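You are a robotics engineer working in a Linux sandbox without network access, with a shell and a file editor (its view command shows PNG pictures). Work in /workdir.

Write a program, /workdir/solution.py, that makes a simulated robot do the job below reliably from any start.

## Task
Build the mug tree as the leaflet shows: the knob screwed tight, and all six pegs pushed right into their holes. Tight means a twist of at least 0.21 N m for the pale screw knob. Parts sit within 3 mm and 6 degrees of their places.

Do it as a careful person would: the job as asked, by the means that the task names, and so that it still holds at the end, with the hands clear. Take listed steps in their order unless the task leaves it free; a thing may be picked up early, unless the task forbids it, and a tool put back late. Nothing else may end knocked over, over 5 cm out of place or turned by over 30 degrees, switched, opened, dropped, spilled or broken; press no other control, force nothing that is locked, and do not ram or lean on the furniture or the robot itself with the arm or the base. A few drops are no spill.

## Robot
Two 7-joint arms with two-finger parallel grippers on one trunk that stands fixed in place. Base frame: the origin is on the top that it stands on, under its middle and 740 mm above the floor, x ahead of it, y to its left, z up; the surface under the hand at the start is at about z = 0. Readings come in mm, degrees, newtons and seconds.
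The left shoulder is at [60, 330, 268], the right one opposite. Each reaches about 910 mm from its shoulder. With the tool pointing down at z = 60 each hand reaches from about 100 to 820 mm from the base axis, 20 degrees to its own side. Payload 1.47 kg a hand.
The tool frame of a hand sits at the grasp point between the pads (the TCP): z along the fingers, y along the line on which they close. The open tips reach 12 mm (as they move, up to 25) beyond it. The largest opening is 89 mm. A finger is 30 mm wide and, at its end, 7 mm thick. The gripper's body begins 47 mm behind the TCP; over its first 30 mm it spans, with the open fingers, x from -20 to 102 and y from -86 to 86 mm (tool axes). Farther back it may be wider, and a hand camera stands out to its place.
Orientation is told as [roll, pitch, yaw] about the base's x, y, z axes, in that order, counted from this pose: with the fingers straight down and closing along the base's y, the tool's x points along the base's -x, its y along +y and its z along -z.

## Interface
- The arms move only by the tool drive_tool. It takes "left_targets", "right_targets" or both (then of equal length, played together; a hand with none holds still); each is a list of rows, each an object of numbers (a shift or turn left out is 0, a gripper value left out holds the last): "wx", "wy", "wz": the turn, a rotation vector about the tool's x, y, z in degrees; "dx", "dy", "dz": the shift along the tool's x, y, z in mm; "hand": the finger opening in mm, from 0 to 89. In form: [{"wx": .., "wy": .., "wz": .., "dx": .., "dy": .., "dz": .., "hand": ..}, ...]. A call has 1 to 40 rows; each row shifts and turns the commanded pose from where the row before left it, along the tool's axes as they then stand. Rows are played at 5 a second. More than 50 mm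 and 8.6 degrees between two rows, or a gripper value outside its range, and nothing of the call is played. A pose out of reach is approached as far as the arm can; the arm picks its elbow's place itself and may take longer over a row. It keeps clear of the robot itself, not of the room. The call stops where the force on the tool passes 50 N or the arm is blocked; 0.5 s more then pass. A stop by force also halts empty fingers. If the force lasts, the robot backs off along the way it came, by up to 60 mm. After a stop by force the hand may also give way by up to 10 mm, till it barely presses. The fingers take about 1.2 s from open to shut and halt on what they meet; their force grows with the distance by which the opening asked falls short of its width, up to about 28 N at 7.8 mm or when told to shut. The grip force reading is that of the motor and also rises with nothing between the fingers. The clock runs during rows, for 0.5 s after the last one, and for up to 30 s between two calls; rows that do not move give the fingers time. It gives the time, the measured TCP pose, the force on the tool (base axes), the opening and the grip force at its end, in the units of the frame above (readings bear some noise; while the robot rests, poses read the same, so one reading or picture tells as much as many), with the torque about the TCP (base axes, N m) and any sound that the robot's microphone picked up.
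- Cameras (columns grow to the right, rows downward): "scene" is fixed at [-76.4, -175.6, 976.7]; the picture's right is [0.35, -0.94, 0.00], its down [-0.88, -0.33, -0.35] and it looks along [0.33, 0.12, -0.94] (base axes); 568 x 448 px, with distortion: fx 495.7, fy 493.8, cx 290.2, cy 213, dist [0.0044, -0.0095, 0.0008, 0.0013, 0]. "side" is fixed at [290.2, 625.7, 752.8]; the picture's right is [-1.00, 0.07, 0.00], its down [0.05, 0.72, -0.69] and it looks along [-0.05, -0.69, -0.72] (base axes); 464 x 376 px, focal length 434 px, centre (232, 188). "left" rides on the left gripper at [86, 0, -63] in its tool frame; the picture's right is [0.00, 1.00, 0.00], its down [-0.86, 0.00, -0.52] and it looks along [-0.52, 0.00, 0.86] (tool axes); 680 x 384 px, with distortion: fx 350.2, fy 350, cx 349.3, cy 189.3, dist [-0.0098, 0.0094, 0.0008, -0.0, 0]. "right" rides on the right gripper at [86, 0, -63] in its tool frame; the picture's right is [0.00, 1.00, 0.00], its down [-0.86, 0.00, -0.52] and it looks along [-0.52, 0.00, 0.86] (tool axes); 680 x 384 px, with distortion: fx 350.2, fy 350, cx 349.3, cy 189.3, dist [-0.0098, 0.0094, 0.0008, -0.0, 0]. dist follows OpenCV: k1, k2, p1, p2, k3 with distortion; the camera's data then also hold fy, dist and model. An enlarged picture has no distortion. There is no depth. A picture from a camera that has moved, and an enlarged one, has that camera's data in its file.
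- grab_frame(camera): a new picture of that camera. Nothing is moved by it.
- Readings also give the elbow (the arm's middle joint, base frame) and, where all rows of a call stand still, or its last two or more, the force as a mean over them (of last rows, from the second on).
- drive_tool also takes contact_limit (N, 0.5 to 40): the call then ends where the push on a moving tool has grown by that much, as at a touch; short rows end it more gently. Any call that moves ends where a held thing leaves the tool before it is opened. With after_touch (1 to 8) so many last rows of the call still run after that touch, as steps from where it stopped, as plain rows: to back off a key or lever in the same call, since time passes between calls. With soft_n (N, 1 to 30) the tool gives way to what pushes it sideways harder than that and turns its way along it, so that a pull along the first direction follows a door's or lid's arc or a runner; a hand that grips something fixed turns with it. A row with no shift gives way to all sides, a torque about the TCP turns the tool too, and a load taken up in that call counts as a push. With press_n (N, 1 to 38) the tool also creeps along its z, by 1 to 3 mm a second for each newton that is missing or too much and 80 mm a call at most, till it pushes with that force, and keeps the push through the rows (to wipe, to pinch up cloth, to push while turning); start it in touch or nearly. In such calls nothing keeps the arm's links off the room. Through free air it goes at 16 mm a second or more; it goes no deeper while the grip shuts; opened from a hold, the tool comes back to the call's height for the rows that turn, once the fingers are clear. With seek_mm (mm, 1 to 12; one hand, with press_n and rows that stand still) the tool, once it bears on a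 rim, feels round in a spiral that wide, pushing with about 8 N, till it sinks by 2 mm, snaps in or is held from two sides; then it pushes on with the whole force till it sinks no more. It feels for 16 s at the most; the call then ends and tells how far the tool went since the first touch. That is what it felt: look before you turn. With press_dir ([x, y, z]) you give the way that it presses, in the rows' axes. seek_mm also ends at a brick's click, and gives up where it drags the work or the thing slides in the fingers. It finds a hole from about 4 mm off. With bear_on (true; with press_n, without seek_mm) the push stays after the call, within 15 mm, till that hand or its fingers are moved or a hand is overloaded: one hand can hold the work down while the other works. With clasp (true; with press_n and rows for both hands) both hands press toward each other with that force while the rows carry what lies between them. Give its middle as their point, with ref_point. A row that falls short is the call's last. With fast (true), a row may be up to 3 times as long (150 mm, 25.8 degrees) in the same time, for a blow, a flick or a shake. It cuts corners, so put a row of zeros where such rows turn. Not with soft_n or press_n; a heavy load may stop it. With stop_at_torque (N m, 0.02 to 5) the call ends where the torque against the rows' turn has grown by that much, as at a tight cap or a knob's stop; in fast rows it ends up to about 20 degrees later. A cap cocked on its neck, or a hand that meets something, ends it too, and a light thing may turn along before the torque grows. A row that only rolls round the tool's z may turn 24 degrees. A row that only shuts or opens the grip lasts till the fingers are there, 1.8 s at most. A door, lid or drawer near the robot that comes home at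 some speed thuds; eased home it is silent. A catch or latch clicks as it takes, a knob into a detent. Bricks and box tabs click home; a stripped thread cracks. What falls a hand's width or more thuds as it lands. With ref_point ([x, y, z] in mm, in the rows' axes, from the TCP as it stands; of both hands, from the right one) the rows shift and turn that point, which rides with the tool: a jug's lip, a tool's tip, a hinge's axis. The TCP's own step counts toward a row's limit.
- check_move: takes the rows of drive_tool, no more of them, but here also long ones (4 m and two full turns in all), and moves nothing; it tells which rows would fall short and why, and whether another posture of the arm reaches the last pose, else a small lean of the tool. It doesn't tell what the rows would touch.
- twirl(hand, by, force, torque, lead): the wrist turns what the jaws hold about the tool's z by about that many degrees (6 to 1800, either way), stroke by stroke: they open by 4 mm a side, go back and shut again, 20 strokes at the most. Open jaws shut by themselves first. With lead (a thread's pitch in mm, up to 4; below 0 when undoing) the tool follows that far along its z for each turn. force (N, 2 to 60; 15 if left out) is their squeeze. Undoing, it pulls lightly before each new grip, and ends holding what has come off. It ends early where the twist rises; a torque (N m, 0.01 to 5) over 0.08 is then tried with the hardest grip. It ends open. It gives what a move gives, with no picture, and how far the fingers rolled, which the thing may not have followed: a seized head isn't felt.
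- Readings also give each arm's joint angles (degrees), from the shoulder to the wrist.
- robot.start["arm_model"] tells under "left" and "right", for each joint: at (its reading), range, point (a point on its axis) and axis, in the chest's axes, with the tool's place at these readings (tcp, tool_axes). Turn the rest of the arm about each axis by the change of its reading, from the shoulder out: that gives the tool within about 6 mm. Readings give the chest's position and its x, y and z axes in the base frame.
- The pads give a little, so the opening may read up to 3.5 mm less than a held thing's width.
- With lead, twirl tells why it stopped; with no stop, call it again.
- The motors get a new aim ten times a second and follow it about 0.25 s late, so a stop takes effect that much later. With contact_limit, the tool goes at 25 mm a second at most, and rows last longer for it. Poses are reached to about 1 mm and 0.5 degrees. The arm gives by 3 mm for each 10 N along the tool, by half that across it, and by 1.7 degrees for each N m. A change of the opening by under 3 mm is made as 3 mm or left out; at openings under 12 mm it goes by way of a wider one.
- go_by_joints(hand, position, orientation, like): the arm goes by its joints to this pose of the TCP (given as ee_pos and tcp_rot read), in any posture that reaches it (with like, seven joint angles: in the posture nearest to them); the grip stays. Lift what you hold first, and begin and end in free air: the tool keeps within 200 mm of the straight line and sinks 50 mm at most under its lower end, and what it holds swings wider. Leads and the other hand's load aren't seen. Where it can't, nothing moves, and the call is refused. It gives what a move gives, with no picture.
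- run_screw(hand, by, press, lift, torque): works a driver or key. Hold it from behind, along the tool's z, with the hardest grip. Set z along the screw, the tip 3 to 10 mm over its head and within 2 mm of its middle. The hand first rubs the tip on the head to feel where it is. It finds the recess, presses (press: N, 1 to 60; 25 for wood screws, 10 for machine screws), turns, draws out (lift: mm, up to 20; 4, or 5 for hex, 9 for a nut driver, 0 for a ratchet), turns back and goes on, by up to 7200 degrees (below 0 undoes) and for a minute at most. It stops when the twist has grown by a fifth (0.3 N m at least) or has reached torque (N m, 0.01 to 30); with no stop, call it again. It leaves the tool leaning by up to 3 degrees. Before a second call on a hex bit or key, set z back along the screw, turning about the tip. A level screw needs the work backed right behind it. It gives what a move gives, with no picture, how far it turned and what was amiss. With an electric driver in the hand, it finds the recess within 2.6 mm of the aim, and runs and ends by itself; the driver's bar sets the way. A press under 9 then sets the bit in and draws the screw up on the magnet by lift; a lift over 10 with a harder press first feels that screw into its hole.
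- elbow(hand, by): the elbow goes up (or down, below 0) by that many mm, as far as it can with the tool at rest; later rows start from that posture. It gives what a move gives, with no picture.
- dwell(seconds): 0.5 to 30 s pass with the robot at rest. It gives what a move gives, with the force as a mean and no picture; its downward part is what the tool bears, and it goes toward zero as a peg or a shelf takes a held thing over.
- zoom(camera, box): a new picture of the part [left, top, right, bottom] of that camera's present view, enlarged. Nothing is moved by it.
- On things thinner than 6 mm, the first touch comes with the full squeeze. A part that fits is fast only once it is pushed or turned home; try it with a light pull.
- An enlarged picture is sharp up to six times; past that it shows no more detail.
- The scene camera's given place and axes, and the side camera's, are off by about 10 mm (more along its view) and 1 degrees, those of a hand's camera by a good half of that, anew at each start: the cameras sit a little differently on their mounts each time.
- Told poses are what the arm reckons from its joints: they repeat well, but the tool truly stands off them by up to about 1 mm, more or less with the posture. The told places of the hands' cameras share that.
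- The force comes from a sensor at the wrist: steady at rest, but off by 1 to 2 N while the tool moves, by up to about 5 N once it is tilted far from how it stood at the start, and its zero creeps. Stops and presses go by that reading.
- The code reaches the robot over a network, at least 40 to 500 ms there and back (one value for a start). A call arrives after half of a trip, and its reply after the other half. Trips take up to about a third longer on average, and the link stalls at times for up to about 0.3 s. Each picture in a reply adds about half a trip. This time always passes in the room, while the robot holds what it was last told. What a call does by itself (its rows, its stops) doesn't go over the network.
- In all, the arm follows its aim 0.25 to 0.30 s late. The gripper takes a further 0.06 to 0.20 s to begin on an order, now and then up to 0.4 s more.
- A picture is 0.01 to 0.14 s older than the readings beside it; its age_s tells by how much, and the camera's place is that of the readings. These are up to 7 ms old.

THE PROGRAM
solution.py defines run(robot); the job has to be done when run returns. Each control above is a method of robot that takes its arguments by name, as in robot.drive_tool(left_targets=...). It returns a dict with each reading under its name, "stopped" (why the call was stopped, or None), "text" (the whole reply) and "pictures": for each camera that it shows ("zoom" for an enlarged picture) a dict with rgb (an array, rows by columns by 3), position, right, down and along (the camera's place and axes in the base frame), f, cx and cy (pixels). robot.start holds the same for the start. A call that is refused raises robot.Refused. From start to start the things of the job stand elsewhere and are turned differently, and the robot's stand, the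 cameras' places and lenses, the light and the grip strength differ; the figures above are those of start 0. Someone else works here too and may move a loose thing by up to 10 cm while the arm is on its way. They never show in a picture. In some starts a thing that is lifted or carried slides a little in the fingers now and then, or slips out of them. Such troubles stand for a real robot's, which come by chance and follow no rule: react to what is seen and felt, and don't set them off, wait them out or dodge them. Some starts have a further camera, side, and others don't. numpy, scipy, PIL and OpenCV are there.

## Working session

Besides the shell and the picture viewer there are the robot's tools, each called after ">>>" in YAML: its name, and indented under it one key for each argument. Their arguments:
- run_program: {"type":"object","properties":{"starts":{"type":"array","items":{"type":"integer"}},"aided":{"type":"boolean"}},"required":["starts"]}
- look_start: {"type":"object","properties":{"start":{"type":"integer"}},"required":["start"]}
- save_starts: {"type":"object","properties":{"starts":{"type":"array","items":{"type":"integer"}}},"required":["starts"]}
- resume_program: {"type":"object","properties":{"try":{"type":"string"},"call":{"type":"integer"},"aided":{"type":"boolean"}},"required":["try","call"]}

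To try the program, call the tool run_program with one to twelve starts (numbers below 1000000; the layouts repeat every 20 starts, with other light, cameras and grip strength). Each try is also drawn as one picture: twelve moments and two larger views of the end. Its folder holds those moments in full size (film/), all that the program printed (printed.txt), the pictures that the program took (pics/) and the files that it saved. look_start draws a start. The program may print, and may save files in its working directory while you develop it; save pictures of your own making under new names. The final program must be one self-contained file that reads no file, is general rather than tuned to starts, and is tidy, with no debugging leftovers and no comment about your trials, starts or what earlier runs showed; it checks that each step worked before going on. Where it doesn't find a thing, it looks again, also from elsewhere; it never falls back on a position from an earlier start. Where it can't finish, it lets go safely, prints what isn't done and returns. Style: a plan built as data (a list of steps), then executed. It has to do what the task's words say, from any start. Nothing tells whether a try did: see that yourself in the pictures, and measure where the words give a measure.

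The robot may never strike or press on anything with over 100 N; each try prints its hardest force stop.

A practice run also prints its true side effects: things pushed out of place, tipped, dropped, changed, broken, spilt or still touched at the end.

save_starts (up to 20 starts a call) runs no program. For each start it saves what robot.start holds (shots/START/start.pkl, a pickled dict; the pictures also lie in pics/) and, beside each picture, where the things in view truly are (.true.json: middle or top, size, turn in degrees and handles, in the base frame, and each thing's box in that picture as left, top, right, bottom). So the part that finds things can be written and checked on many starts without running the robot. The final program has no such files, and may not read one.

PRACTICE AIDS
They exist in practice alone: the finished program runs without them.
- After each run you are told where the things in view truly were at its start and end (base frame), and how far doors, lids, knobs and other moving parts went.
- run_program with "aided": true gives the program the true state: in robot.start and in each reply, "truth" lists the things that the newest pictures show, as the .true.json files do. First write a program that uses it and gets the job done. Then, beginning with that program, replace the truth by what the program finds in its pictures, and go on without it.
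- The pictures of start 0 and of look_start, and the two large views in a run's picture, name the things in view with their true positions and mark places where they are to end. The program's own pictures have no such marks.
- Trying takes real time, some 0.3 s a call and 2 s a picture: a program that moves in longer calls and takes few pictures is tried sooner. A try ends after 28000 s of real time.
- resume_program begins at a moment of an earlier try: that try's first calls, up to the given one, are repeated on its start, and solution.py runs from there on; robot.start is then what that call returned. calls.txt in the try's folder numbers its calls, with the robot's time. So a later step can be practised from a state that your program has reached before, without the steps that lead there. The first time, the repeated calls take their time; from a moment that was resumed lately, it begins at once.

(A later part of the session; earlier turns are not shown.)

```bash
cd /workdir && cat src/20_vision.py
```

```text
# ---------------------------------------------------------------- shapes

def perpendicular(points, tangents, outward, eye):
    """Normals of the planes through the eye and these pieces of edge, pointing outward."""
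    normals = unit(np.cross(tangents, points - eye))
    return normals * np.where(np.sum(normals * outward, -1) < 0, -1, 1)[:, None]


@dataclass
class Edges:
    """Points on edges, with the normals of the planes in which the eye sees them."""
    points: np.ndarray
    normals: np.ndarray

    def __add__(self, other):
        return Edges(np.r_[self.points, other.points], np.r_[self.normals, other.normals])

    def __getitem__(self, which):
        return Edges(self.points[which], self.normals[which])

    def moved(self, T):
        return Edges(apply(T, self.points), self.normals @ T[:3, :3].T)


class Turned:
    """A part turned on a lathe. Its frame is at the middle of its underside, z along its axis."""

    def __init__(self, name, colour, profile, bore=0.0, holes=False):
        self.name, self.colour, self.bore, self.holes = name, colour, bore, holes
        self.profile = np.array(profile, float)
        self.radius, self.height = self.profile.max(0)
        self.middle = UP * self.height / 2

    def rings(self, count=24):
        around = heading(np.linspace(0, 360, count, endpoint=False))
        return self.profile[:, None, :1] * around + self.profile[:, None, 1:] * UP

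    def outline(self, eye):
        """Where the line of sight grazes the part, seen from a point in its frame."""
        closed = np.r_[[[0, self.profile[0, 1]]], self.profile, [[0, self.profile[-1, 1]]]]
        steps = np.diff(closed, axis=0)
        faces = unit(steps[:, ::-1] * [1, -1])
        distance, towards = max(norm(eye[:2]), 1e-6), bearing(eye)
        level = np.sum(faces * (closed[:-1] - [0, eye[2]]), 1)
        spacing = max(1.5, self.radius / 14)
        points, tangents, outward = [], [], []
        for start, step, (out, up), offset in zip(closed, steps, faces, level):
            if abs(offset) < abs(out) * distance:
                count = int(norm(step) / spacing + 0.7)
                r, z = (start + (np.arange(count)[:, None] + 0.5) / max(count, 1) * step).T
                for side in (-1, 1):
                    way = heading(towards + side * np.degrees(np.arccos(offset / (out * distance))))
                    points.append(r[:, None] * way + z[:, None] * UP)
                    tangents.append(np.tile(step[0] * way + step[1] * UP, (count, 1)))
                    outward.append(np.tile(out * way + up * UP, (count, 1)))
        for k, (r, z) in enumerate(self.profile):
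            if steps[k, 0] * steps[k + 1, 1] > steps[k, 1] * steps[k + 1, 0]:
                angles = np.linspace(0, 360, int(2 * np.pi * r / spacing) + 1, endpoint=False)
                facing = faces[k:k + 2, :1] * distance * np.cos(np.radians(angles - towards)) - level[k:k + 2, None]
                ways = heading(angles[facing[0] * facing[1] < 0])
                out, up = faces[k] + faces[k + 1]
                points.append(r * ways + z * UP)
                tangents.append(np.cross(UP, ways))
                outward.append(out * ways + up * UP)
        points, tangents, outward = map(np.concatenate, (points, tangents, outward))
        return Edges(points, perpendicular(points, tangents, outward, eye))

    def marks(self, eye, bore=True, holes=True):
        """The rims of the bore and of the peg holes that face the eye."""
        around = heading(np.arange(0, 360, 15.0))
        rims = []
        if bore and self.bore and abs(unit(eye - self.middle)[2]) > 0.5:
            rims.append(self.bore * around + UP * self.height * (eye[2] > 0))
        for angle in HOLE_BEARINGS if holes and self.holes else ():
            mouth, axis = hole(angle)
            if unit(eye - mouth) @ heading(angle) > 0.25:
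                rims.append(hole_rim(angle, around))
        edges = Edges(np.empty((0, 3)), np.empty((0, 3)))
        for rim in rims:
            edges += Edges(rim, perpendicular(rim, np.roll(rim, 1, 0) - np.roll(rim, -1, 0), rim - rim.mean(0), eye))
        return edges

    def balls(self):
        """Balls that cover the part."""
        radius = min(self.radius, self.height / 2)
        heights = np.linspace(0.8 * radius, self.height - 0.8 * radius, int(self.height / radius / 1.5) + 1)
        return np.array([(0, 0, z, self.radius + 1) for z in heights])

    def tiers(self):
        """Cylinders (radius, bottom, top) that cover the part: one for its wide end, one for what is slender."""
        r, z = self.profile.T
        last = min(np.flatnonzero(r > self.radius / 2)[-1] + 1, len(r) - 1)
        return [(self.radius, z[0], z[last])] + [(r[last:].max(), z[last], self.height)] * int(z[last] < self.height - 5)


def hole(angle):
    """The mouth of a hub's peg hole and its axis, pointing out."""
    return heading(angle) * HUB.radius + UP * HOLE_HEIGHT, heading(angle, HOLE_RISE)


def hole_rim(angle, around):
    """Points where the hole meets the hub's wall, or nearer to or farther from its axis as `around` is scaled."""
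    side, up = around[:, :1] * HOLE_RADIUS, around[:, 1:2] * HOLE_RADIUS
    out = np.sqrt(HUB.radius ** 2 - side ** 2)
    rise = np.radians(HOLE_RISE)
    z = HOLE_HEIGHT + up / np.cos(rise) + (out - HUB.radius) * np.tan(rise)
    return out * heading(angle) + side * heading(angle + 90) + z * UP


HOLE_BEARINGS, HOLE_HEIGHT, HOLE_RISE, HOLE_RADIUS = (0.0, 120.0, 240.0), 30.5, 40.0, 5.1
HUB = Turned("hub", "pale", [(21.4, 0), (28.1, 2.9), (28.9, 5.1), (29, 41), (27.9, 44.2), (24.1, 48.9), (20.6, 50)],
             4.6, True)
SPACER = Turned("spacer", "red", [(16.8, 0), (18.4, 2.1), (17.9, 5.6), (13.9, 9.4), (17.7, 20.3), (17.7, 31.8),
                                  (13.9, 42.8), (17.9, 46.4), (18.4, 49.9), (16.8, 52)], 4.6)
COLLAR = Turned("collar", "red", [(13.6, 0), (18.3, 6.7), (18.4, 13.1), (13.9, 20)], 4.6)
KNOB = Turned("knob", "pale", [(11.8, 0), (13.4, 1.6), (12.9, 4.8), (8.2, 10.8), (12.4, 15.8), (15.7, 21), (15.8, 30.2),
                               (15, 33.1), (7.3, 42.7), (2.7, 47.4), (0.4, 48)])
PEG = Turned("peg", "dark", [(3.4, 0), (4.87, 1.8), (4.87, 30), (7, 31.4), (7.2, 34.4), (5.8, 37.4), (6.9, 51.1),
                             (5.15, 80.5), (8.2, 86.3), (8.1, 90.8), (0.4, 95)])
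DISC = Turned("foot", "red", [(80, 0), (80, 11), (72, 18)])
FOOT = Turned("foot", "red", [(80, 0), (80, 11), (72, 18), (58, 21), (32, 24), (22, 30), (14.5, 40), (23.5, 58),
                              (21.5, 73), (14, 85), (20.5, 94), (20, 98)])
ROD = Turned("rod", "steel", [(4, 98), (4, 279.8), (2.8, 281)])
MALLET_HEAD = Turned("mallet", "brown", [(33, 0), (37, 12), (35, 70), (28, 88)])
MALLET = Turned("mallet", "brown", [(45, 0), (45, 100), (22, 110), (22, 245)])


# ---------------------------------------------------------------- pictures

TONES = np.float32([[1, -1, 0], [0, 1, -1], [1 / 3, 1 / 3, 1 / 3]]).T
TONE_WEIGHTS = np.float32([3.0, 3.0, 1.0])


def soft_step(value, width):
    return 0.5 + 0.5 * np.tanh(value / width / 2)


def finger_blocks(opening):
    """The corners of boxes that cover the fingers and their links, in the tool frame."""
    half, tip = opening / 2, fingertip_reach(opening)
    boxes = [((-15, 15), (half, half + 7.3), (tip - 46, tip)), ((-8, 8), (half, half + 14.5), (tip - 60, tip - 17)),
             ((-20, 20), (half + 4, half + 40), (tip - 62, tip - 38))]
    return [np.array(list(itertools.product(*box))) * [1, side, 1] for box in boxes for side in (-1, 1)]


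def told_frame(picture):
    u, _, v = np.linalg.svd(np.c_[picture["right"], picture["down"], picture["along"]])
    return pose(picture["position"], u @ v)


class View:
    """A picture without its distortion, as tones: log red/green, log green/blue and log brightness."""

    def __init__(self, picture, frame, table=0.0, tool=None, opening=None, in_way=np.empty((0, 4))):
        self.frame, self.table, self.tool, self.opening, self.in_way = frame, table, tool, opening, in_way
        self.focal = np.array([picture["f"], picture.get("fy", picture["f"])])
        self.centre = np.array([picture["cx"], picture["cy"]])
        rgb = np.ascontiguousarray(picture["rgb"])
        if "dist" in picture:
            lens = np.r_[np.c_[np.diag(self.focal), self.centre], [[0, 0, 1]]]
            rgb = cv2.undistort(rgb, lens, np.array(picture["dist"]))
        self.light = cv2.GaussianBlur(rgb.astype(np.float32), (0, 0), 0.7) + 6
        self.tones = np.log(self.light) @ TONES
        self.size = np.array(rgb.shape[1::-1])

    @property
    def eye(self):
        return self.frame[:3, 3]

    def in_tool_frame(self):
        view = copy.copy(self)
        view.frame, view.tool = inverse(self.tool) @ self.frame, np.eye(4)
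        view.in_way = np.c_[apply(inverse(self.tool), self.in_way[:, :3]), self.in_way[:, 3]]
        return view

    def depth(self, points):
        return (points - self.eye) @ self.frame[:3, 2]

    def project(self, points):
        local = (np.asarray(points) - self.eye) @ self.frame[:3, :3]
        return local[..., :2] / np.maximum(local[..., 2:], 1.0) * self.focal + self.centre

    def on_plane(self, pixels, z=0.0):
        rays = np.concatenate([(pixels - self.centre) / self.focal, np.ones(pixels.shape[:-1] + (1,))], -1)
        rays = rays @ self.frame[:3, :3].T
        return self.eye + rays * (z - self.eye[2]) / np.minimum(rays[..., 2:], -1e-6)

    def sample(self, image, pixels):
        """An image's values at any array of pixels; zero outside it."""
        flat = np.clip(pixels.reshape(-1, 2), -9, 9000).astype(np.float32)
        grid = np.resize(flat, (len(flat) // 256 + 1, 256, 2))
        values = cv2.remap(image, grid, None, cv2.INTER_LINEAR)
        return values.reshape((-1,) + image.shape[2:])[:len(flat)].reshape(pixels.shape[:-1] + image.shape[2:])

    def shows(self, points):
        return (self.sample(self.clear, self.project(points)) > 0.9) & (self.depth(points) > 20)

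    def paint(self, mask, points, value=1.0):
        """Marks what the convex hull of these points covers."""
        if (self.depth(points) > 3).all():
            corners = cv2.convexHull(np.clip(self.project(points), -9000, 9000).astype(np.float32))
            cv2.fillConvexPoly(mask, np.round(corners * 8).astype(np.int32), value, shift=3)

    def silhouette(self, shape, frame):
        mask = np.zeros(self.size[::-1], np.float32)
        rings = apply(frame, shape.rings())
        for lower, upper in zip(rings, rings[1:]):
            self.paint(mask, np.r_[lower, upper])
        return mask

    @cached_property
    def clear(self):
        """Where the picture shows the room and not the hand's own fingers or the balls that are in its way."""
        hidden = np.ones(self.size[::-1], np.float32)
        hidden[3:-3, 3:-3] = 0
        for block in finger_blocks(self.opening) if self.tool is not None else ():
            self.paint(hidden, apply(self.tool, block))
        for ball in self.in_way[self.depth(self.in_way[:, :3]) > self.in_way[:, 3]]:
            centre, size = self.project(ball[:3]), 1.1 * ball[3] * self.focal[0] / self.depth(ball[:3])
            cv2.circle(hidden, np.clip(centre, -9000, 9000).astype(int).tolist(), int(size), 1.0, -1)
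        return 1 - cv2.dilate(hidden, np.ones((int(self.focal[0] / 120) * 2 + 1,) * 2))

    @cached_property
    def colours(self):
        """How much each pixel looks like each material."""
        red, yellow, bright = np.moveaxis(self.tones - np.float32(self.table), -1, 0)
        small = cv2.resize(np.clip(bright * 60 + 128, 0, 255).astype(np.uint8), None, fx=0.25, fy=0.25)
        around = (cv2.resize(cv2.medianBlur(small, 31), self.size).astype(np.float32) - 128) / 60
        reddish = soft_step(red - 0.07 - 0.35 * np.maximum(yellow, 0.1), 0.02)
        return {"red": reddish,
                "pale": soft_step(yellow + 0.05 * np.clip(bright, -1, 1) - 0.115, 0.02) * (1 - reddish),
                "dark": soft_step(np.maximum(around, -0.4) - bright - 0.27, 0.05) * soft_step(red + 0.06, 0.02),
                "brown": soft_step(yellow - 0.11, 0.02) * soft_step(0.25 - red, 0.03) * soft_step(-bright, 0.08),
                "table": soft_step(0.13 - np.abs(red), 0.02) * soft_step(yellow + 0.07, 0.02),
                "paper": soft_step(-red - yellow - 0.12, 0.025) * soft_step(bright, 0.08)}

    def normals(self, edges):
        return unit((edges.normals @ self.frame[:3, :3])[:, :2] / self.focal)

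    def contrast(self, edges, offsets):
        """How sharply the tones change at these distances (mm) outward of each edge point."""
        scale = self.focal[0] / self.depth(edges.points)[:, None, None]
        normals = self.normals(edges)[:, None]
        pixels = self.project(edges.points)[:, None] + normals * offsets[:, None] * scale
        step = np.maximum(1.0, 0.6 * (offsets[1] - offsets[0]) * scale) * normals
        along = np.clip(0.5 * scale, 0.7, 3.0) * normals[..., ::-1] * [1, -1]
        outer, inner = (sum(self.sample(self.light, pixels + k * along + side) for k in (-1, 0, 1))
                        for side in (step, -step))
        level = cv2.blur(outer + inner, (15, 1)) / 2 + 1e-3
        inside = ((pixels > 3) & (pixels < self.size - 4)).all(-1)
        return norm((outer - inner) / level @ TONES * TONE_WEIGHTS) * inside

    def find_edges(self, edges, reach):
        """The pixel of the sharpest edge within reach (mm) of each point, and how clear it is (0 to 1)."""
        scale = self.focal[0] / self.depth(edges.points)
        reach = max(reach, 2.0 / np.median(scale))
        offsets = np.linspace(-reach, reach, 25)
        contrast = self.contrast(edges, offsets)
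        peaks = (contrast[:, 1:-1] >= contrast[:, :-2]) & (contrast[:, 1:-1] >= contrast[:, 2:])
        best = 1 + np.argmax(contrast[:, 1:-1] * peaks * (1 - 0.6 * (offsets[1:-1] / reach) ** 2), 1)
        rows = np.arange(len(best))
        before, peak, after = (contrast[rows, best + k] for k in (-1, 0, 1))
        fraction = np.clip((after - before) / (2 * (2 * peak - before - after) + 1e-6), -0.5, 0.5)
        distance = (offsets[best] + fraction * (offsets[1] - offsets[0])) * scale
        pixels = self.project(edges.points) + self.normals(edges) * distance[:, None]
        return pixels, np.clip((peak - 0.04) / 0.14, 0, 1) * peaks[rows, best - 1]


# ---------------------------------------------------------------- measuring things

@dataclass(eq=False)
class Thing:
    """A part and its frame."""
    shape: Turned
    frame: np.ndarray

    @property
    def place(self):
        return self.frame[:3, 3]

    @property
    def axis(self):
        return self.frame[:3, 2]

    @property
    def upright(self):
        return abs(self.axis[2]) > 0.9

    @property
    def upside_down(self):
        return self.axis[2] < -0.9

    @property
    def middle(self):
        return apply(self.frame, self.shape.middle)

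    @property
    def yaw(self):
        return bearing(self.frame[:3, 0])

    def moved(self, T):
        return Thing(self.shape, T @ self.frame)

    @property
    def held_by_ends(self):
        return abs(self.axis[1]) > 0.7

    def facing_camera(self):
        """The same load in a frame that has its x on the camera's side, or on the wrist's if it is held by its ends."""
        way = -UP if self.held_by_ends else CAMERA_PLACE
        return Thing(self.shape, self.frame @ upright(0, bearing(way @ self.frame[:3, :3])))

    def balls(self):
        balls = self.shape.balls()
        return np.c_[apply(self.frame, balls[:, :3]), balls[:, 3]]

    def cylinders(self):
        return [(*self.place[:2], radius, *sorted(self.place[2] + self.axis[2] * np.array(ends)))
                for radius, *ends in self.shape.tiers()]


def visible_edges(view, things, hiding=(), bore=True, holes=True):
    """The edges of these things that no finger and no other thing hides."""
    everything = [*things, *hiding]
    masks = [view.silhouette(thing.shape, thing.frame) for thing in everything]
    found = Edges(np.empty((0, 3)), np.empty((0, 3)))
    for thing, own in zip(things, masks):
        eye = apply(inverse(thing.frame), view.eye)
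        outline = thing.shape.outline(eye).moved(thing.frame)
        margin = np.maximum(1.5, 0.4 * view.focal[0] / np.maximum(view.depth(outline.points), 10))[:, None]
        edges = outline[view.sample(own, view.project(outline.points) + margin * view.normals(outline)) < 0.5]
        edges += thing.shape.marks(eye, bore, holes).moved(thing.frame)
        pixels = view.project(edges.points)
        shown = (view.sample(view.clear, pixels) > 0.9) & (view.depth(edges.points) > 20)
        for other, mask in zip(everything, masks):
            if other is not thing:
                covered = view.sample(cv2.dilate(mask, np.ones((5, 5))), pixels) > 0.1
                shown &= ~(covered & in_front(other, edges.points, view.eye))
        found += edges[shown]
    return found


def in_front(thing, points, eye):
    """Whether the thing, where it covers these points in a picture, is the nearer."""
    start, ends = apply(inverse(thing.frame), eye), apply(inverse(thing.frame), points)
    samples = ends[:, None] + unit(start - ends)[:, None] * np.arange(0.0, 320.0, 3.0)[:, None]
    r, z = thing.shape.profile.T
    inside = norm(samples[..., :2]) < np.interp(samples[..., 2], z, r, left=-9, right=-9) + 1.5
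    return inside.any(1)


@dataclass
class Fit:
    """A motion that brings things to where pictures show them, and the share of their edges that then agree."""
    motion: np.ndarray
    agreement: float
    count: int


def fit(views, things, spread, about=None, hiding=(), reach=4.0, **marks):
    """Moves things as one body till their edges meet those in the pictures.

    `spread` tells how far they may be off: shifts along and turns round the axes of the frame `about`.
    """
    def edges_after(motion):
        moved = [thing.moved(motion) for thing in things]
        pairs = [(view, visible_edges(view, moved, hiding, **marks)) for view in views]
        return [(view, edges) for view, edges in pairs if len(edges.points)]

    about = pose(things[0].middle) if about is None else about
    shift = best_shift(edges_after(np.eye(4)), about[:3, :3], np.array(spread[:3], float), reach)
    return align(edges_after, about, np.array(spread, float), shift, (min(reach, 3.0), 2.0, 1.2, 0.8))


def align(edges_after, about, spread, shift, windows):
    """Seeks each edge within a narrowing window, and each time solves for the motion that meets them best."""
    state, free = np.r_[shift, 0, 0, 0], np.flatnonzero(spread)

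    def motion(values):
        return about @ pose(values[:3], rotation(values[3:])) @ inverse(about)

    agreement, count = 0.0, 0
    for window in windows:
        seen = [(view, apply(inverse(motion(state)), edges.points), view.normals(edges), *view.find_edges(edges, window))
                for view, edges in edges_after(motion(state))]
        if not seen:
            break
        clearness = np.concatenate([item[4] for item in seen])
        pixel = np.concatenate([view.depth(apply(motion(state), points)) / view.focal[0] for view, points, *_ in seen])

        def misses(values):
            return pixel * np.concatenate([np.sum((view.project(apply(motion(values), points)) - pixels) * normals, 1)
                                           for view, points, normals, pixels, _ in seen])

        noise = 0.08 + 0.35 * pixel
        J = np.array([misses(state + 0.01 * np.eye(6)[k]) - misses(state) for k in free]).T / 0.01
        for _ in range(6):
            miss = misses(state)
            weight = 0.25 * clearness / (1 + (miss / (noise + window / 8)) ** 2) ** 2 / noise ** 2
            state[free] -= np.linalg.solve(J.T @ (weight[:, None] * J) + np.diag(spread[free] ** -2.0),
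                                           J.T @ (weight * miss) + state[free] / spread[free] ** 2)
        agreement = float(np.mean((np.abs(misses(state)) < 0.3 + pixel) * np.minimum(2 * clearness, 1)))
        count = len(pixel)
    return Fit(motion(state), agreement, count)


def best_shift(seen, axes, spread, reach):
    """The shift, up to reach, that lays the most edge points on edges."""
    steps = np.linspace(-reach, reach, 2 * int(min(reach / 0.7, 12)) + 1)
    grid = np.array(list(itertools.product(*[steps[np.abs(steps) <= 3 * s + 1e-6] for s in spread])))
    votes = -0.5 * np.sum((grid / np.maximum(spread, 1e-6)) ** 2, 1)
    offsets = np.linspace(-1.8 * reach, 1.8 * reach, 2 * len(steps) + 9)
    for view, edges in seen:
        edges = edges[::len(edges.points) // 120 + 1]
        strength = np.minimum(view.contrast(edges, offsets) / 0.3, 1)
        index = np.round((grid @ axes.T @ edges.normals.T - offsets[0]) / (offsets[1] - offsets[0])).astype(int)
        votes += strength[np.arange(len(strength)), np.clip(index, 0, len(offsets) - 1)].sum(1)
    return grid[np.argmax(votes)]


def guess_held(view, load, spread, reach, doubt, about=None):
    """A load fitted to a view, and its rating: how well the view agrees, less the doubt in such a change."""
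    found = fit([view], [load], spread, about, reach=reach, holes=False)
    return load.moved(found.motion), found.agreement * min(found.count / 30, 1) - doubt


def measure_held(view, load):
    """A part in the fingers, all in the tool frame, and its rating. It may have slid far, or swivelled."""
    outward = load.axis * np.sign(load.axis[2])
    rated = [guess_held(view, load, (1.5, 0.3, 1.5, 0.2, 0.2, 0.2), 3, 0)]
    rated += [guess_held(view, load.moved(pose(slide * outward)), (4, 0.3, 4, 0.2, 0.2, 0.2), 9, 0.04)
              for slide in (0, 10, 20, 30, 40)]
    slid = max(rated, key=lambda pair: pair[1])[0]
    if load.shape is PEG:
        own_axes = pose(load.middle, load.facing_camera().frame[:3, :3])
        rated = [guess_held(view, load, (0.35, 0.3, slide, 0.2, 0.5, 0.2), 2 * slide + 1, 0.003 * slide, own_axes)
                 for slide in (1, 6)]
        rated += swivelled_pegs(view, load) + swivelled_pegs(view, slid)
    else:
        rated.append(guess_held(view, slid, (4, 0.3, 4, 0.2, 6, 0.2), 6, 0.14))
    return max(rated, key=lambda pair: pair[1])


def swivelled_pegs(view, peg):
    """Rated guesses at a peg that may have swivelled between the fingertips as its end was pushed aside."""
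    pivot = peg.place + peg.axis * ((UP * (fingertip_reach(view.opening) - 2) - peg.place) @ peg.axis)
    starts = [(swivel, 1.0) for swivel in (0, -4, 4, -8, 8, -13, 13, -19, 19)] + [(0, 3.5), (-7, 3.5), (7, 3.5)]
    return [guess_held(view, peg.moved(turned(rotation([0, swivel, 0]), pivot)),
                       (0.8 * slide, 0.3, 1.5 * slide, 0.2, 2, 0.2), 4 * slide,
                       0.05 + 0.003 * abs(swivel) + 0.02 * slide, pose(pivot)) for swivel, slide in starts]


def finger_edges(opening, eye):
    """The outline of the fingers in the tool frame."""
    pieces = [((15.3, 6.9, -4), (15.3, 6.9, -14), (0, 1, 0), 8), ((15.3, 3.3, -0.8), (15.3, 5.5, -0.8), (0, 0, 1), 4),
              ((7.4, 13.8, -23), (7.4, 13.8, -33), (0, 1, 0), 8)]
    if opening > 45:
        pieces += [((9, 0, 0.2), (-9, 0, 0.2), (0, -1, 1), 10), ((-14.8, 0, -7), (-14.8, 0, -34), (-1, -1, 0), 16)]
    corner = np.array([0, opening / 2, fingertip_reach(opening)])
    rows = np.array([(point + corner, np.subtract(end, start), outward) for start, end, outward, count in pieces
                     for point in np.linspace(start, end, count)])
    points, tangents, outward = np.concatenate([rows, rows * [1, -1, 1]]).transpose(1, 0, 2)
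    return Edges(points, perpendicular(points, tangents, outward, eye))


def camera_mount(views):
    """A hand camera's true frame in the tool frame, from where it sees the fingers at several openings."""
    views = [view.in_tool_frame() for view in views]
    told = views[0].frame
    sideways = np.arange(-21, 21.1, 1.2)
    shifts = np.array(list(itertools.product(sideways, sideways, np.arange(-35, 35.1, 2.5))))
    votes = 0
    for view in views:
        edges = finger_edges(view.opening, view.eye)[::2]
        pixels, step = view.project(edges.points + (shifts @ CAMERA_AXES.T)[:, None]), 3 * view.normals(edges)
        bright = np.ascontiguousarray(view.tones[..., 2])
        votes += np.clip(view.sample(bright, pixels + step) - view.sample(bright, pixels - step), -0.5, 0.5).sum(1)

    def edges_after(motion):
        return [(view, finger_edges(view.opening, apply(inverse(motion), view.eye)).moved(motion)) for view in views]

    found = align(edges_after, told, np.array([6, 6, 12, 0.5, 0.5, 0.5]), shifts[np.argmax(votes)], (2, 1.2, 0.8, 0.6))
    return inverse(found.motion) @ told, found.agreement
```

```bash
cd /workdir && cat src/30_room.py src/40_bench.py; cat dev/sab.py dev/fall.sh dev/build.sh dev/spy.py
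```

```text
# ---------------------------------------------------------------- routes

TRUNK = [(0, 0, 54, 0, 115), (45, 0, 42, 70, 115), (-75, 0, 45, 70, 115), (-25, 0, 40, 100, 250),
         (-65, 0, 42, 250, 400), (-110, 0, 45, 400, 560), (-150, 0, 45, 560, 720)]
CRUISE_HEIGHTS = (0.0, 210.0, 330.0, 410.0)
NEEDED_GAP, AMPLE_GAP = 4.0, 28.0
SAG = 25.0  # how far a load may slide down unnoticed on its way


@dataclass
class Obstacles:
    """Upright cylinders (x, y, radius, bottom, top), balls, the leaflet's frame and the wall."""
    cylinders: list = field(default_factory=list)
    balls: list = field(default_factory=list)
    leaflet: np.ndarray = None
    wall: tuple = None

    def gap(self, balls):
        """How far each of these balls is from the nearest obstacle."""
        x, y, z, radius = np.moveaxis(balls.astype(np.float32), -1, 0)
        gap = z + np.float32(NEEDED_GAP - 1)
        gap = np.where(gap - radius > NEEDED_GAP + 6, 3 * gap - 2 * (radius + NEEDED_GAP + 6), gap)
        for cx, cy, r, bottom, top in np.float32(self.cylinders):
            out, over = np.hypot(x - cx, y - cy) - r, np.maximum(z - top, bottom - z)
            gap = np.minimum(gap, np.hypot(np.maximum(out, 0), np.maximum(over, 0))
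                             + np.minimum(np.maximum(out, over), 0))
        for cx, cy, cz, r in np.float32(self.balls):
            gap = np.minimum(gap, np.sqrt((x - cx) ** 2 + (y - cy) ** 2 + (z - cz) ** 2) - r)
        if self.leaflet is not None:
            depth, side, _ = np.moveaxis(apply(inverse(self.leaflet), balls[..., :3]), -1, 0)
            face = unit([-LEAFLET_HEIGHT, LEAFLET_RUN]) @ [depth.ravel(), z.ravel()]
            stand = np.max([face.reshape(z.shape), z - LEAFLET_HEIGHT, np.abs(side) - LEAFLET_WIDTH / 2], 0)
            gap = np.minimum(gap, stand - 4)
            if self.wall is None:  # then the wall may be right behind the leaflet
                gap = np.minimum(gap, LEAFLET_DEPTH + 10 - depth)
        if self.wall is not None:
            gap = np.minimum(gap, self.wall[1] - 15 - balls[..., :3] @ self.wall[0])
        return gap - radius


def arc(start, goal, centre, long_way, count):
    """Poses that swing about the shoulder from start to goal, the tool turning one way round or the other."""
    s = np.arange(1, count + 1) / count
    a, b = start[:3, 3] - centre, goal[:3, 3] - centre
    radius = norm(a[:2]) + s * (norm(b[:2]) - norm(a[:2]))
    path = np.tile(np.eye(4), (count, 1, 1))
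    path[:, :3, 3] = centre + radius[:, None] * heading(bearing(a) + s * wrap(bearing(b) - bearing(a)))
    path[:, 2, 3] = start[2, 3] + s * (goal[2, 3] - start[2, 3])
    quaternion = Rotation.from_matrix(goal[:3, :3] @ start[:3, :3].T).as_quat()
    twist = wrap(2 * np.degrees(np.arctan2(quaternion[2], quaternion[3])))
    rest = rotation_vector(rotation(-UP * twist) @ goal[:3, :3] @ start[:3, :3].T)
    twist -= 360 * np.sign(twist) * long_way
    path[:, :3, :3] = rotation(s[:, None] * UP * twist) @ rotation(s[:, None] * rest) @ start[:3, :3]
    return path


@dataclass
class Choices:
    """Manoeuvres (poses joined by straight moves) of which any one will do, and the things they may come close to."""
    manoeuvres: list
    close_to: list = ()
    costs: list = None


@dataclass
class Route:
    """A way to the first pose of a manoeuvre, the room along it, and the posture in which the manoeuvre ends."""
    choice: int
    path: np.ndarray
    gaps: np.ndarray
    work: np.ndarray
    joints: np.ndarray
    cost: float


class Planner:
    """Tries manoeuvres in thought, for reach and for room."""

    def __init__(self, arm, bench, opening=None, load=None, start=None):
        self.arm, self.linkage, self.bench = arm, arm.linkage, bench
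        self.start, self.joints = start or (arm.aim, arm.joints)
        self.bare = hand_balls(arm.opening if opening is None else opening)
        self.loaded = self.bare
        if load:
            self.loaded = np.r_[self.bare, load.balls(), load.moved(pose(-SAG * self.start[2, :3])).balls()]

    def gaps(self, balls, paths, postures, obstacles):
        """The room that is left to the arm and to these balls of its hand, at each pose of each path."""
        hand = np.einsum("nkij,sj->nksi", paths[..., :3, :3], balls[:, :3]) + paths[..., None, :3, 3]
        hand = np.concatenate([hand, np.broadcast_to(balls[:, 3:], hand.shape[:-1] + (1,))], -1)
        links = self.linkage.balls(postures.reshape(-1, 7)).reshape(paths.shape[:2] + (-1, 4))
        moving = links[:, :, 1 if self.bench.foot else 4:]  # the upper arm cannot keep above an unseen table
        gap = obstacles.gap(np.concatenate([hand, moving], 2)).min(-1)
        base = Obstacles([(*self.linkage.shoulder[:2], 58.0, 0.0, 200.0)]).gap(hand).min(-1)
        apart = norm(hand[:, :, :6, None, :3] - links[:, :, None, :6, :3])
        own = (apart - hand[:, :, :6, None, 3] - links[:, :, None, :6, 3]).min((-1, -2))
        return np.minimum(np.minimum(gap, base), own + 8)

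    def routes(self, choices, away=()):
        """Routes that work, the best first; if need be, as if some things were `away`."""
        obstacles, near = (self.bench.obstacles(self.arm, [*away, *more]) for more in ((), choices.close_to))
        ways, works, picks = [], [], []
        for choice, poses in enumerate(choices.manoeuvres):
            work = np.concatenate([poses[0][None]] + [line(a, b, 6) for a, b in zip(poses, poses[1:])])
            floor = -1.0
            for height in CRUISE_HEIGHTS:
                over = [shifted(T, UP * max(0.0, height - T[2, 3])) for T in (self.start, poses[0])]
                if over[0][2, 3] + over[1][2, 3] < floor + 30:
                    continue
                floor = over[0][2, 3] + over[1][2, 3]
                for long_way in (False, True):
                    swing_round = arc(over[0], over[1], self.linkage.shoulder, long_way, 22)
                    if lengths(over[0], swing_round)[1].sum() < 325:
                        ways.append(np.concatenate([line(self.start, over[0], 6), swing_round,
                                                    line(over[1], poses[0], 7)]))
                        works.append(work)
                        picks.append(choice)
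        if not ways:
            return []
        ways, works = np.array(ways), np.array(works)
        count = ways.shape[1]
        postures, short = self.linkage.follow(self.joints, np.concatenate([ways, works], 1))
        slack = self.linkage.slack(postures)
        jerk = np.abs(np.diff(postures, axis=1)).max((1, 2))
        least_slack = min(2.0, self.linkage.slack(self.joints) - 0.5)
        good = np.flatnonzero((short.max(1) < 2.5) & (slack[:, :count].min(1) > least_slack)
                              & (slack[:, count:].min(1) > 4) & (jerk < 32))
        if not len(good):
            return []
        on_way = self.gaps(self.loaded, ways[good], postures[good, :count], obstacles)
        at_work = self.gaps(self.bare, works[good], postures[good, count:], near).min(1)
        here = self.gaps(self.loaded, self.start[None, None], self.joints[None, None], obstacles)[0, 0]
        found = []
        for k, gaps, work_gap in zip(good, on_way, at_work):
            shifts, turns = lengths(self.start, ways[k])
            run = np.cumsum(shifts + 2 * turns)
            wanted = np.minimum(min(here - 2, NEEDED_GAP) + run / 8, NEEDED_GAP + (run[-1] - run) / 8).clip(None, 20)
            if work_gap < NEEDED_GAP or (gaps < np.minimum(wanted, (wanted + NEEDED_GAP) / 2)).any():
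                continue
            cost = np.maximum(shifts / ROW_SHIFT, turns / ROW_TURN).sum() / 5
            cost += 0.4 * max(0, AMPLE_GAP - work_gap) + 2 * max(0, (wanted - gaps).max())
            cost += 0.15 * max(0, 30 - slack[k, count:].min()) + 0.1 * max(0, jerk[k] - 15)
            cost += 0.03 * max(0, abs(postures[k, -1, 2]) - 45)
            cost += 0.3 * max(0, 40 - np.hypot(postures[k, 6:, 1], np.abs(postures[k, 6:, 2]) - 90).min())  # shoulder lock
            cost += 0 if choices.costs is None else choices.costs[picks[k]]
            found.append(Route(picks[k], ways[k], gaps, works[k], postures[k, -1], float(cost)))
        return sorted(found, key=lambda route: route.cost)


# ---------------------------------------------------------------- what stands where

KIT = {HUB: 2, SPACER: 1, COLLAR: 1, KNOB: 1, PEG: 6}
UNSEEN_TABLE = (280.0, 0.0, 520.0, 0.0, 285.0)
TREE_OUTLINE, SHOULDER_RADIUS = [(70, 15), (94, 190), (94, 290)], 128.0  # radius and height of foot and peg heads
SWEEP = [(112, 345, 408), (72, 310, 450)]  # the room that a hand needs to turn the knob: radius, bottom, top


class Camera:
    """A hand's camera, with its true place on the hand and the tones in which it shows the table."""

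    def __init__(self, arm):
        self.arm, self.rig = arm, arm.rig
        self.mount, self.table = pose(CAMERA_PLACE, CAMERA_AXES), None

    def look(self, point=None, size=None):
        """A new view; with a size, an enlarged one that shows so many mm round the point from top to bottom."""
        arm = self.arm
        frame, in_way = arm.pose @ self.mount, self.rig.other(arm).balls()
        if size is None:
            picture = self.rig.call("grab_frame", camera=arm.side)["pictures"][arm.side]
        else:
            lens = self.rig.robot.start["pictures"][arm.side]
            whole, local = np.array(lens["rgb"].shape[1::-1]), apply(inverse(frame), point)
            half = whole / 2 * np.clip(size * lens["f"] / local[2] / whole[1], 1 / 6, 0.99)
            middle = np.clip(local[:2] / local[2] * lens["f"] + [lens["cx"], lens["cy"]], half, whole - half)
            box = np.r_[middle - half, middle + half].round().astype(int).tolist()
            picture = self.rig.call("zoom", camera=arm.side, box=box)["pictures"]["zoom"]
            in_way = in_way[norm(in_way[:, :3] - frame[:3, 3]) < norm(local)]
        return View(picture, frame, self.table, arm.pose, arm.opening, in_way)

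    def calibrate(self, views):
        """Works out the camera's place and the table's tones from its first views, and puts those views right."""
        mount, agreement = camera_mount(views)
        if agreement < 0.4:
            raise Trouble(f"the {self.arm.side} camera does not show its fingers clearly")
        self.mount = mount
        for view in views:
            view.frame = view.tool @ mount
        self.table = table_tones(views)
        for view in views:
            view.table = self.table


class Bench:
    """What is known about the things on the table."""

    def __init__(self, rig):
        self.rig = rig
        self.leaflet = self.wall = self.foot = self.rod = None
        self.stack, self.pegs, self.loose, self.bystanders = [], [], [], []
        self.sockets, self.misses = [], []
        self.overviews = self.start_views()
        self.place_scenery(self.overviews)

    @property
    def tree(self):
        return [self.foot, self.rod, *self.stack, *self.pegs] if self.foot else []

    @property
    def hubs(self):
        return [part for part in self.stack if part.shape is HUB]

    def move_tree(self, motion):
        for part in self.tree:
            part.frame = motion @ part.frame

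    def obstacles(self, arm=None, without=()):
        """All that is in the way of this arm; without an arm, the robot's arms are left out."""
        found = Obstacles(TRUNK + [(x, y, 35, 0, BLOCK_TOP) for x, y, _ in self.sockets], [], self.leaflet, self.wall)
        if self.foot is None:
            found.cylinders.append(UNSEEN_TABLE)
        for thing in [*self.tree, *self.loose, *self.bystanders]:
            if thing not in without:
                found.cylinders += thing.cylinders() if thing.upright else []
                found.balls += [] if thing.upright else list(thing.balls())
        if arm:
            other = self.rig.other(arm)
            found.balls += [*other.balls(), (*other.linkage.shoulder, 120)]
            if other.duty == "screwing":
                found.cylinders += [(*self.foot.place[:2], *tier) for tier in SWEEP]
        return found

    def start_views(self):
        """The pictures of the start that show enough of the table to tell its tones."""
        views = []
        for name, picture in self.rig.robot.start["pictures"].items():
            own = [(arm.pose, arm.opening) for arm in self.rig.arms if arm.side == name] or [(None, None)]
            arms = np.concatenate([arm.balls() for arm in self.rig.arms if arm.side != name])
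            view = View(picture, told_frame(picture), None, *own[0], arms)
            view.table = table_tones([view])
            if view.table is not None:
                views.append(view)
        return views

    def place_scenery(self, views):
        """Finds the leaflet and the wall."""
        if self.leaflet is None:
            self.leaflet = find_leaflet(views)
        self.blank_out(views)
        self.wall = find_wall(views) or self.wall

    def blank_out(self, views):
        """Leaves the leaflet's pictures of the parts, and the parts that are already in place, out of these views."""
        hulls = [apply(part.frame, part.shape.rings().reshape(-1, 3)) for part in self.stack + self.pegs]
        hulls += [] if self.leaflet is None else [apply(self.leaflet, LEAFLET_FACE)]
        for view, hull in itertools.product(views, hulls):
            view.paint(view.clear, hull, 0.0)

    def wanted(self):
        """How many of each shape should be loose on the table."""
        used = [*self.stack, *self.pegs, *[arm.load for arm in self.rig.arms if arm.load]]
        return {shape: count - sum(part.shape is shape for part in used) for shape, count in KIT.items()}

    def missing(self):
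        return [shape for shape, count in self.wanted().items() if sum(t.shape is shape for t in self.loose) < count]

    def places(self, step):
        """Where a loose thing might rest: not in anything solid, nor where two close looks have shown nothing."""
        places = grid(*WORK_AREA, step)
        solid = Obstacles(TRUNK + [(*arm.linkage.shoulder[:2], 55, 0, 99) for arm in self.rig.arms], wall=self.wall)
        solid.cylinders += [(*a[:2], 12, 0, 99) for a, b in itertools.combinations(self.misses, 2) if norm(a - b) < 12]
        solid.cylinders += [tier for thing in [self.foot, *self.bystanders] for tier in thing.cylinders()]
        return places[solid.gap(np.c_[places + UP * 10, np.zeros(len(places))]) > 4]

    def take_stock(self, views, may_lie):
        """Finds everything anew in views from above. What none of them shows is taken to be where it was."""
        if self.foot is None:
            self.place_scenery(self.overviews + views)
        self.place_foot(views)
        self.blank_out(views)
        self.bystanders = find_mallet(views, self.places(8)) or self.bystanders
        unseen = [thing for thing in self.loose if not any(view.shows(thing.middle) for view in views)]
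        wanted = {shape: count - sum(t.shape is shape for t in unseen) for shape, count in self.wanted().items()}
        self.loose = unseen + find_parts(views, {s: n for s, n in wanted.items() if n > 0}, self.places(4), may_lie)
        for thing in self.loose:
            if thing.shape is HUB and thing.upright:
                thing.frame = hole_yaw(views, thing)[0].frame
        standing_pegs = [thing.place for thing in self.loose if socket(thing)]
        self.sockets = standing_pegs + [old for old in self.sockets if all(norm(old - new) > 8 for new in standing_pegs)]

    def place_foot(self, views):
        foot = find_foot(views)
        if foot and self.foot:
            self.move_tree(pose(foot.place - self.foot.place))
        elif foot:
            self.foot, self.rod = foot, Thing(ROD, foot.frame)
        elif self.foot is None:
            raise Lost("the foot is not to be seen")

    def around(self, thing):
        return [other for other in [*self.loose, *self.tree] if other is not thing and norm(other.place - thing.place) < 200]

    def confirm(self, view, thing, reach):
        """Measures a loose thing in a close view. Returns the motion from where it was thought to be."""
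        found, agreement = settle([view], thing, reach, self.around(thing))
        if conviction(view, found, agreement) < 1:
            self.misses.append(thing.middle)
            raise Lost(f"the {thing.shape.name} is not where it was")
        motion, thing.frame = found.frame @ inverse(thing.frame), found.frame
        return motion

    def inspect(self, view, thing):
        """As confirm, for the first close view, which also tells how the thing rests and where a hub's holes are."""
        def rated(trial):
            trial, agreement = settle([view], trial, 9, self.around(thing))
            holes = hole_yaw([view], trial)[1] if trial.shape is HUB and agreement > 0.5 else 0
            return agreement + holes, agreement, trial

        rating, agreement, rival = max(map(rated, restings(thing)), key=lambda item: item[0])
        likelier = rating > rated(thing)[0] + 0.07 and conviction(view, rival, agreement) > 1.1
        if likelier and angle_between(rival.axis, thing.axis) > 10:
            thing.frame = rival.frame
            raise Misjudged(f"the {thing.shape.name} rests otherwise than it seemed")
        motion = self.confirm(view, thing, 9)
        if thing.shape is HUB and thing.axis[2] > 0.9:
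            seen, darkness = hole_yaw([view], thing)
            if darkness > 0.3:
                error, thing.frame = wrap(seen.yaw - thing.yaw, 120), seen.frame
                if abs(error) > 12 and self.hubs:
                    raise Misjudged("the hub's holes lie otherwise than it seemed")
        return motion

    def measure_tree(self, views, parts, reach, hiding=()):
        """Moves the tree to where these views show these parts of it."""
        others = [part for part in self.tree if part not in parts]
        found = fit(views, parts, (reach, reach, 1, 0, 0, 0), None, [*others, *hiding], reach, holes=False)
        if found.agreement < 0.4 or found.count < 20:
            raise Lost("the tree is not where it was")
        self.move_tree(pose(found.motion[:3, 3] * [1, 1, 0]))

    def measure_turn(self, view):
        """Turns the tree to where a view from above shows its pegs, if it does. It may have lagged far behind."""
        def rating(turn):
            motion = turned(rotation(UP * turn), self.foot.place)
            edges = visible_edges(view, [peg.moved(motion) for peg in self.pegs], self.stack)
            return np.sum(view.find_edges(edges, 1.5)[1] - 0.6) - 0.2 * abs(turn) if len(edges.points) > 30 else 0.0

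        best, turn = max((rating(turn), turn) for turn in range(-24, 85, 3))
        if best > 4:
            self.move_tree(turned(rotation(UP * turn), self.foot.place))

    def roomier(self):
        """The least shift, within the 5 cm that a thing may be out of place, that lets the whole tree turn freely."""
        obstacles = self.obstacles(without=self.tree)
        obstacles.cylinders += [(*arm.linkage.shoulder[:2], SHOULDER_RADIUS, 200, 340) for arm in self.rig.arms]
        around = heading(np.arange(0, 360, 10.0))
        outline = np.concatenate([self.foot.place + around * radius + UP * z for radius, z in TREE_OUTLINE])
        shifts = np.concatenate([around[::2] * distance for distance in (0, 20, 32, 44)])
        room = obstacles.gap(np.pad(shifts[:, None] + outline, ((0, 0), (0, 0), (0, 1)))).min(1)
        return shifts[np.argmax(np.minimum(room, 15) - 0.3 * norm(shifts))]

    def measure_hub(self, view, hub, shift, turn, hiding=()):
        """A hub on the rod as a view from its side shows it; it may be off by about this shift and this turn.

        Returns None if none of its holes shows.
        """
        others = [*[part for part in self.tree if part not in (hub, self.rod)], *hiding]
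        found = fit([view], [hub], (shift, shift, 2, 0, 0, 0), None, others, shift, holes=False)
        if found.agreement < 0.4:
            raise Lost("a hub is not where it should be")
        return measure_holes(view, hub.moved(found.motion), turn, others)

    def measure_seated_peg(self, view, peg):
        """How far a peg stands out of the place that it should have in its hole; None if it is not there."""
        found = fit([view], [peg], (1, 1, 5, 2, 2, 0), peg.frame, self.tree, 9, holes=False)
        seen = peg.moved(found.motion)
        return (seen.place - peg.place) @ peg.axis if conviction(view, seen, found.agreement) > 0.9 else None

    def free_spots(self, near, count=5):
        """Places of bare table in both arms' reach that have room round them, the nearest first."""
        places = grid((170, -220), (470, 260), 20)
        room = self.obstacles().gap(np.c_[places + UP * 30, np.zeros(len(places))])
        costs = norm(places - near) / 3 + np.abs(places[:, 1]) / 3 + 3 * np.maximum(110 - room, 0)
        spots = []
        for k in np.argsort(costs):
            if room[k] > 48 and len(spots) < count and all(norm(places[k] - spot) > 70 for spot in spots):
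                spots.append(places[k])
        return spots


# ======== dev saboteur: drops parts on purpose to practise the recovery
_drops = {'hub': [0], 'spacer': [0], 'collar': [0], 'knob': [0], 'peg': [0, 3]}; _seen = {}
_fetch = Hands.fetch
def sab_fetch(self, shape, arms, onward):
    had = self.carrier(shape); arm = _fetch(self, shape, arms, onward)
    k = len(self.bench.pegs) if shape is PEG else len(self.bench.hubs) if shape is HUB else 0
    if not had and k in _drops[shape.name]:
        _drops[shape.name].remove(k); T = arm.aim
        tilt = 60 if shape is not PEG or k == 0 else 20
        goals = [shifted(T @ pose(0, rotation([0, s * tilt, 0])), d) for s in (-1, 1) for d in
                 ([0, 0, 0],) * (shape is not PEG) + (unit((self.bench.foot.place - T[:3, 3]) * [1, 1, 0]) * 80, [-90, 0, 0], [90, 0, 0])]
        LOG('SABOTAGE', shape.name, self.travel(arm, Choices([[g, g] for g in goals])))
        arm.drive([{'hand': float(GRIPS[shape].opening)}] * 4); arm.drive([{'hand': 0.0}]); LOG('SABOTAGE failed')
    return arm
Hands.fetch = sab_fetch
#!/bin/bash
# run the fake on many layouts, 2 at a time
cd /workdir; rm -f /tmp/fa_*.txt; echo "$@" | tr ' ' '\n' | xargs -P2 -I{} sh -c 'timeout 280 python3 dev/fake.py {} > /tmp/fa_{}.txt 2>&1'; for n in "$@"; do uniq -c /tmp/fa_$n.txt | sed 's/^ *1 //; s/Not done: \([^;]*\);.*/NOT DONE from \1/' | grep -v "is built" | cut -c1-200; done
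#!/bin/bash
# build.sh [extra files]: concatenates src (+ extras) into solution.py
cd /workdir; cat src/*.py "$@" > solution.py; python3 -m py_compile solution.py


# ======== dev spy
import sys as _sys, pickle as _pickle, time as _time, traceback as _tb
np.set_printoptions(suppress=True, linewidth=250, precision=1, sign=' ')
_log = open('log.txt', 'w'); _S = dict(pic=0, clock=0, rig=None, truth=[], meta={}, fits=[], t0=_time.time(), b=None)
def LOG(*a): print(f"{_S['clock']:6.1f}", *a, file=_log, flush=True)
def _who(n=3):
    skip = ('drive', 'follow', 'call', 'spy_call', 'carry_out', 'spy_carry', 'run', '_who', 'spy_fit', 'spy_look', '<lambda>', '<listcomp>', '<module>', 'spy_can', 'take_any')
    return '>'.join([f.name for f in _tb.extract_stack() if f.filename.endswith(('solution.py', 'lib_src.py')) and f.name not in skip][-n:])
def _true(T): return [(t['name'].split()[-1], *map(int, t['centre']), int(t['yaw']), t['tilt']) for t in T if 'leaf' not in t['name']]
_call = Rig.call
def spy_call(self, control, **k):
    r = _call(self, control, **k); _S['clock'] = r.get('clock', _S['clock']); _S['rig'] = self; _S['last'] = r
    if control in ('grab_frame', 'zoom'):
        _S['pic'] += 1; _S['truth'] = r.get('truth') or []
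        tree = [t for t in _true(_S['truth']) if t[3] > 90 or t[0] == 'foot']
        LOG(f"PIC {_S['pic']} {k['camera']} {_who()}", str(tree).replace(' ', '') if tree else '')
    else:
        for a in self.arms:
            if a.side + '_targets' in k or k.get('hand') == a.side or control == 'dwell':
                o = {x: (y if isinstance(y, (bool, str)) else np.round(y, 2).tolist()) for x, y in k.items() if 'targets' not in x and x != 'hand'}
                extra = [l[:150] for l in r['text'].split('\n') if l and not l.startswith(('left_', 'right_', 'chest', 'clock', 'left joints', 'right joints', 'stopped'))]
                LOG(f"{a.side[0]} {_who()} n{len(k.get(a.side + '_targets', []))} {o or ''} p{a.pose[:3, 3]} F{a.force} tw{a.twist:.2f} o{a.opening} J{a.joints.round().astype(int)}", 'STOP ' + r['stopped'][:90] if r['stopped'] else '', extra or '')
    return r
Rig.call = spy_call
_can = Arm.can_follow
def spy_can(self, path):
    ok = _can(self, path)
    if not ok:
        rows = rows_for(self.aim, resample(self.aim, path, 100, 20)[:ROWS_A_CALL])
        LOG('REFUSED', self.side, _who(), path[-1][:3, 3], path[-1][:3, 2], len(rows), self.rig.robot.check_move(**{f"{self.side}_targets": rows})["text"][:500].replace('\n', ' | '))
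    return ok
Arm.can_follow = spy_can
_look = Camera.look
def spy_look(self, *a, **k):
    v = _look(self, *a, **k); v.n = _S['pic']; p = dict(list(_S['last']['pictures'].values())[0]); p['rgb'] = cv2.imencode('.png', p['rgb'])[1]
    _pickle.dump(dict(pic=p, side=self.arm.side, frame=v.frame, table=v.table, tool=v.tool, opening=v.opening, in_way=v.in_way, truth=_S['truth']), open(f'v{v.n:03d}.pkl', 'wb'))
    return v
Camera.look = spy_look
_fit = fit
def _th(ts): return [(t.shape.name if t.shape is not DISC else 'disc', t.frame.copy()) for t in ts]
def spy_fit(views, things, spread, about=None, hiding=(), reach=4.0, **marks):
    f = _fit(views, things, spread, about, hiding, reach, **marks); who = _who()
    if 'find_parts' not in who and 'rated' not in who and 'swivelled' not in who and 'guess_held' not in who:
        c = things[0].middle
        LOG(f"   fit#{len(_S['fits'])} {who} v{[getattr(v, 'n', 0) for v in views]} {[t.shape.name for t in things]} d{apply(f.motion, c) - c} r{rotation_vector(f.motion[:3, :3])} -> {apply(f.motion, things[0].place)} yaw{things[0].moved(f.motion).yaw:.1f} ag{f.agreement:.2f} n{f.count}")
        _S['fits'].append(dict(views=[(getattr(v, 'n', 0), v.frame, v.tool, v.table, v.in_way) for v in views], things=_th(things), spread=spread, about=about, hiding=_th(hiding), reach=reach, marks=marks, motion=f.motion))
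    return f
fit = spy_fit
_held = measure_held
def measure_held(view, load):
    r, a = _held(view, load); LOG(f"   held v{getattr(view, 'n', 0)} {load.shape.name} {load.middle} -> {r.middle} turn{angle_between(r.axis, load.axis):.1f} ag{a:.2f}"); _S['fits'].append(dict(views=[(getattr(view, 'n', 0), view.frame, view.tool, view.table, view.in_way)], things=_th([load]), hiding=[], marks=dict(holes=False), motion=r.frame @ inverse(load.frame))); LOG(f"   fit#{len(_S['fits']) - 1} measure_held"); return r, a
_mount = camera_mount
def camera_mount(views):
    M, a = _mount(views); d = inverse(pose(CAMERA_PLACE, CAMERA_AXES)) @ M; LOG('MOUNT', d[:3, 3], rotation_vector(d[:3, :3]), round(a, 2)); return M, a
_stock = Bench.take_stock
def spy_stock(self, *a):
    _stock(self, *a); LOG('STOCK foot', self.foot.place[:2], [(t.shape.name, *t.middle.round().astype(int).tolist(), round(t.yaw if t.upright else bearing(t.axis))) for t in self.loose + self.bystanders], 'leaflet', None if self.leaflet is None else (self.leaflet[:2, 3], bearing(self.leaflet[:3, 0])), 'wall', self.wall)
Bench.take_stock = spy_stock
_carry = carry_out; _marks = []
def spy_carry(b, name, *a):
    LOG('=====', name); _S['b'] = b
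    try: return _carry(b, name, *a)
    finally:
        _marks.append(round(_S['clock'])); _pickle.dump(_S['fits'], open('fits.pkl', 'wb'))
carry_out = spy_carry
_init = Trouble.__init__
def _tinit(self, *a): LOG('!!!!!', type(self).__name__, *a); _init(self, *a)
Trouble.__init__ = _tinit
_run = run
def run(robot):
    _pickle.dump(dict(robot.start), open('start.pkl', 'wb'))
    try: _run(robot)
    finally: print(_marks, 'real %.0f cpu %.0f' % (_time.time() - _S['t0'], _time.process_time()))
```

```bash
cd /workdir && dev/build.sh && awk 'length>125{print FILENAME": "FNR": "length}' src/*.py; python3 -m pyflakes solution.py 2>&1 | head; python3 - <<'E'
import re,ast
s=open('solution.py').read()
t=ast.parse(s)
names=set()
for n in ast.walk(t):
    if isinstance(n,(ast.FunctionDef,ast.ClassDef)): names.add(n.name)
for n in t.body:
    if isinstance(n,ast.Assign):
        for x in ast.walk(n.targets[0]):
            if isinstance(x,ast.Name): names.add(x.id)
print([n for n in names if len(re.findall(r'\b'+n+r'\b',s))<2])
E
time dev/fall.sh 3 7 14 9
```

```text
python3.13: No module named pyflakes
['__getitem__', '__add__']
== layout 3 
   [30, 69, 107, 157, 191, 233, 334, 382, 436, 489, 537, 590, 640, 649] calls 408 pics 89 gap (4.3, 'right ball12 [336. -62. 313.] balls t=587') j3 88 err 0.2 rolls [90, 90, 89, 88, 90, 70] cpu 92
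== layout 7 
lower peg 1: the right arm finds no way
   [32, 72, 111, 159, 192, 235, 334, 393, 448, 504, 544, 596, 652, 664] calls 399 pics 87 gap (-3.6, 'left ball37 [629. 273. 316.] leaf t=80') j3 124 err 0.2 rolls [88, 89, 70, 70, 70, 70] cpu 96
== layout 14 
   [28, 67, 106, 142, 176, 274, 372, 428, 483, 537, 585, 640, 696, 711] calls 434 pics 93 gap (5.5, 'right ball17 [365. -27.   7.] table t=156') j3 80 err 0.1 rolls [88, 89, 70, 70, 90, 90] cpu 112
== layout 9 
   [32, 71, 109, 146, 181, 251, 353, 403, 460, 515, 567, 621, 674, 685] calls 421 pics 90 gap (4.6, 'right ball21 [ 235. -281.  110.] cyl t=490') j3 103 err 0.1 rolls [70, 90, 88, 89, 90, 89] cpu 90
real	3m27.072s
user	5m54.840s
sys	0m1.534s
```

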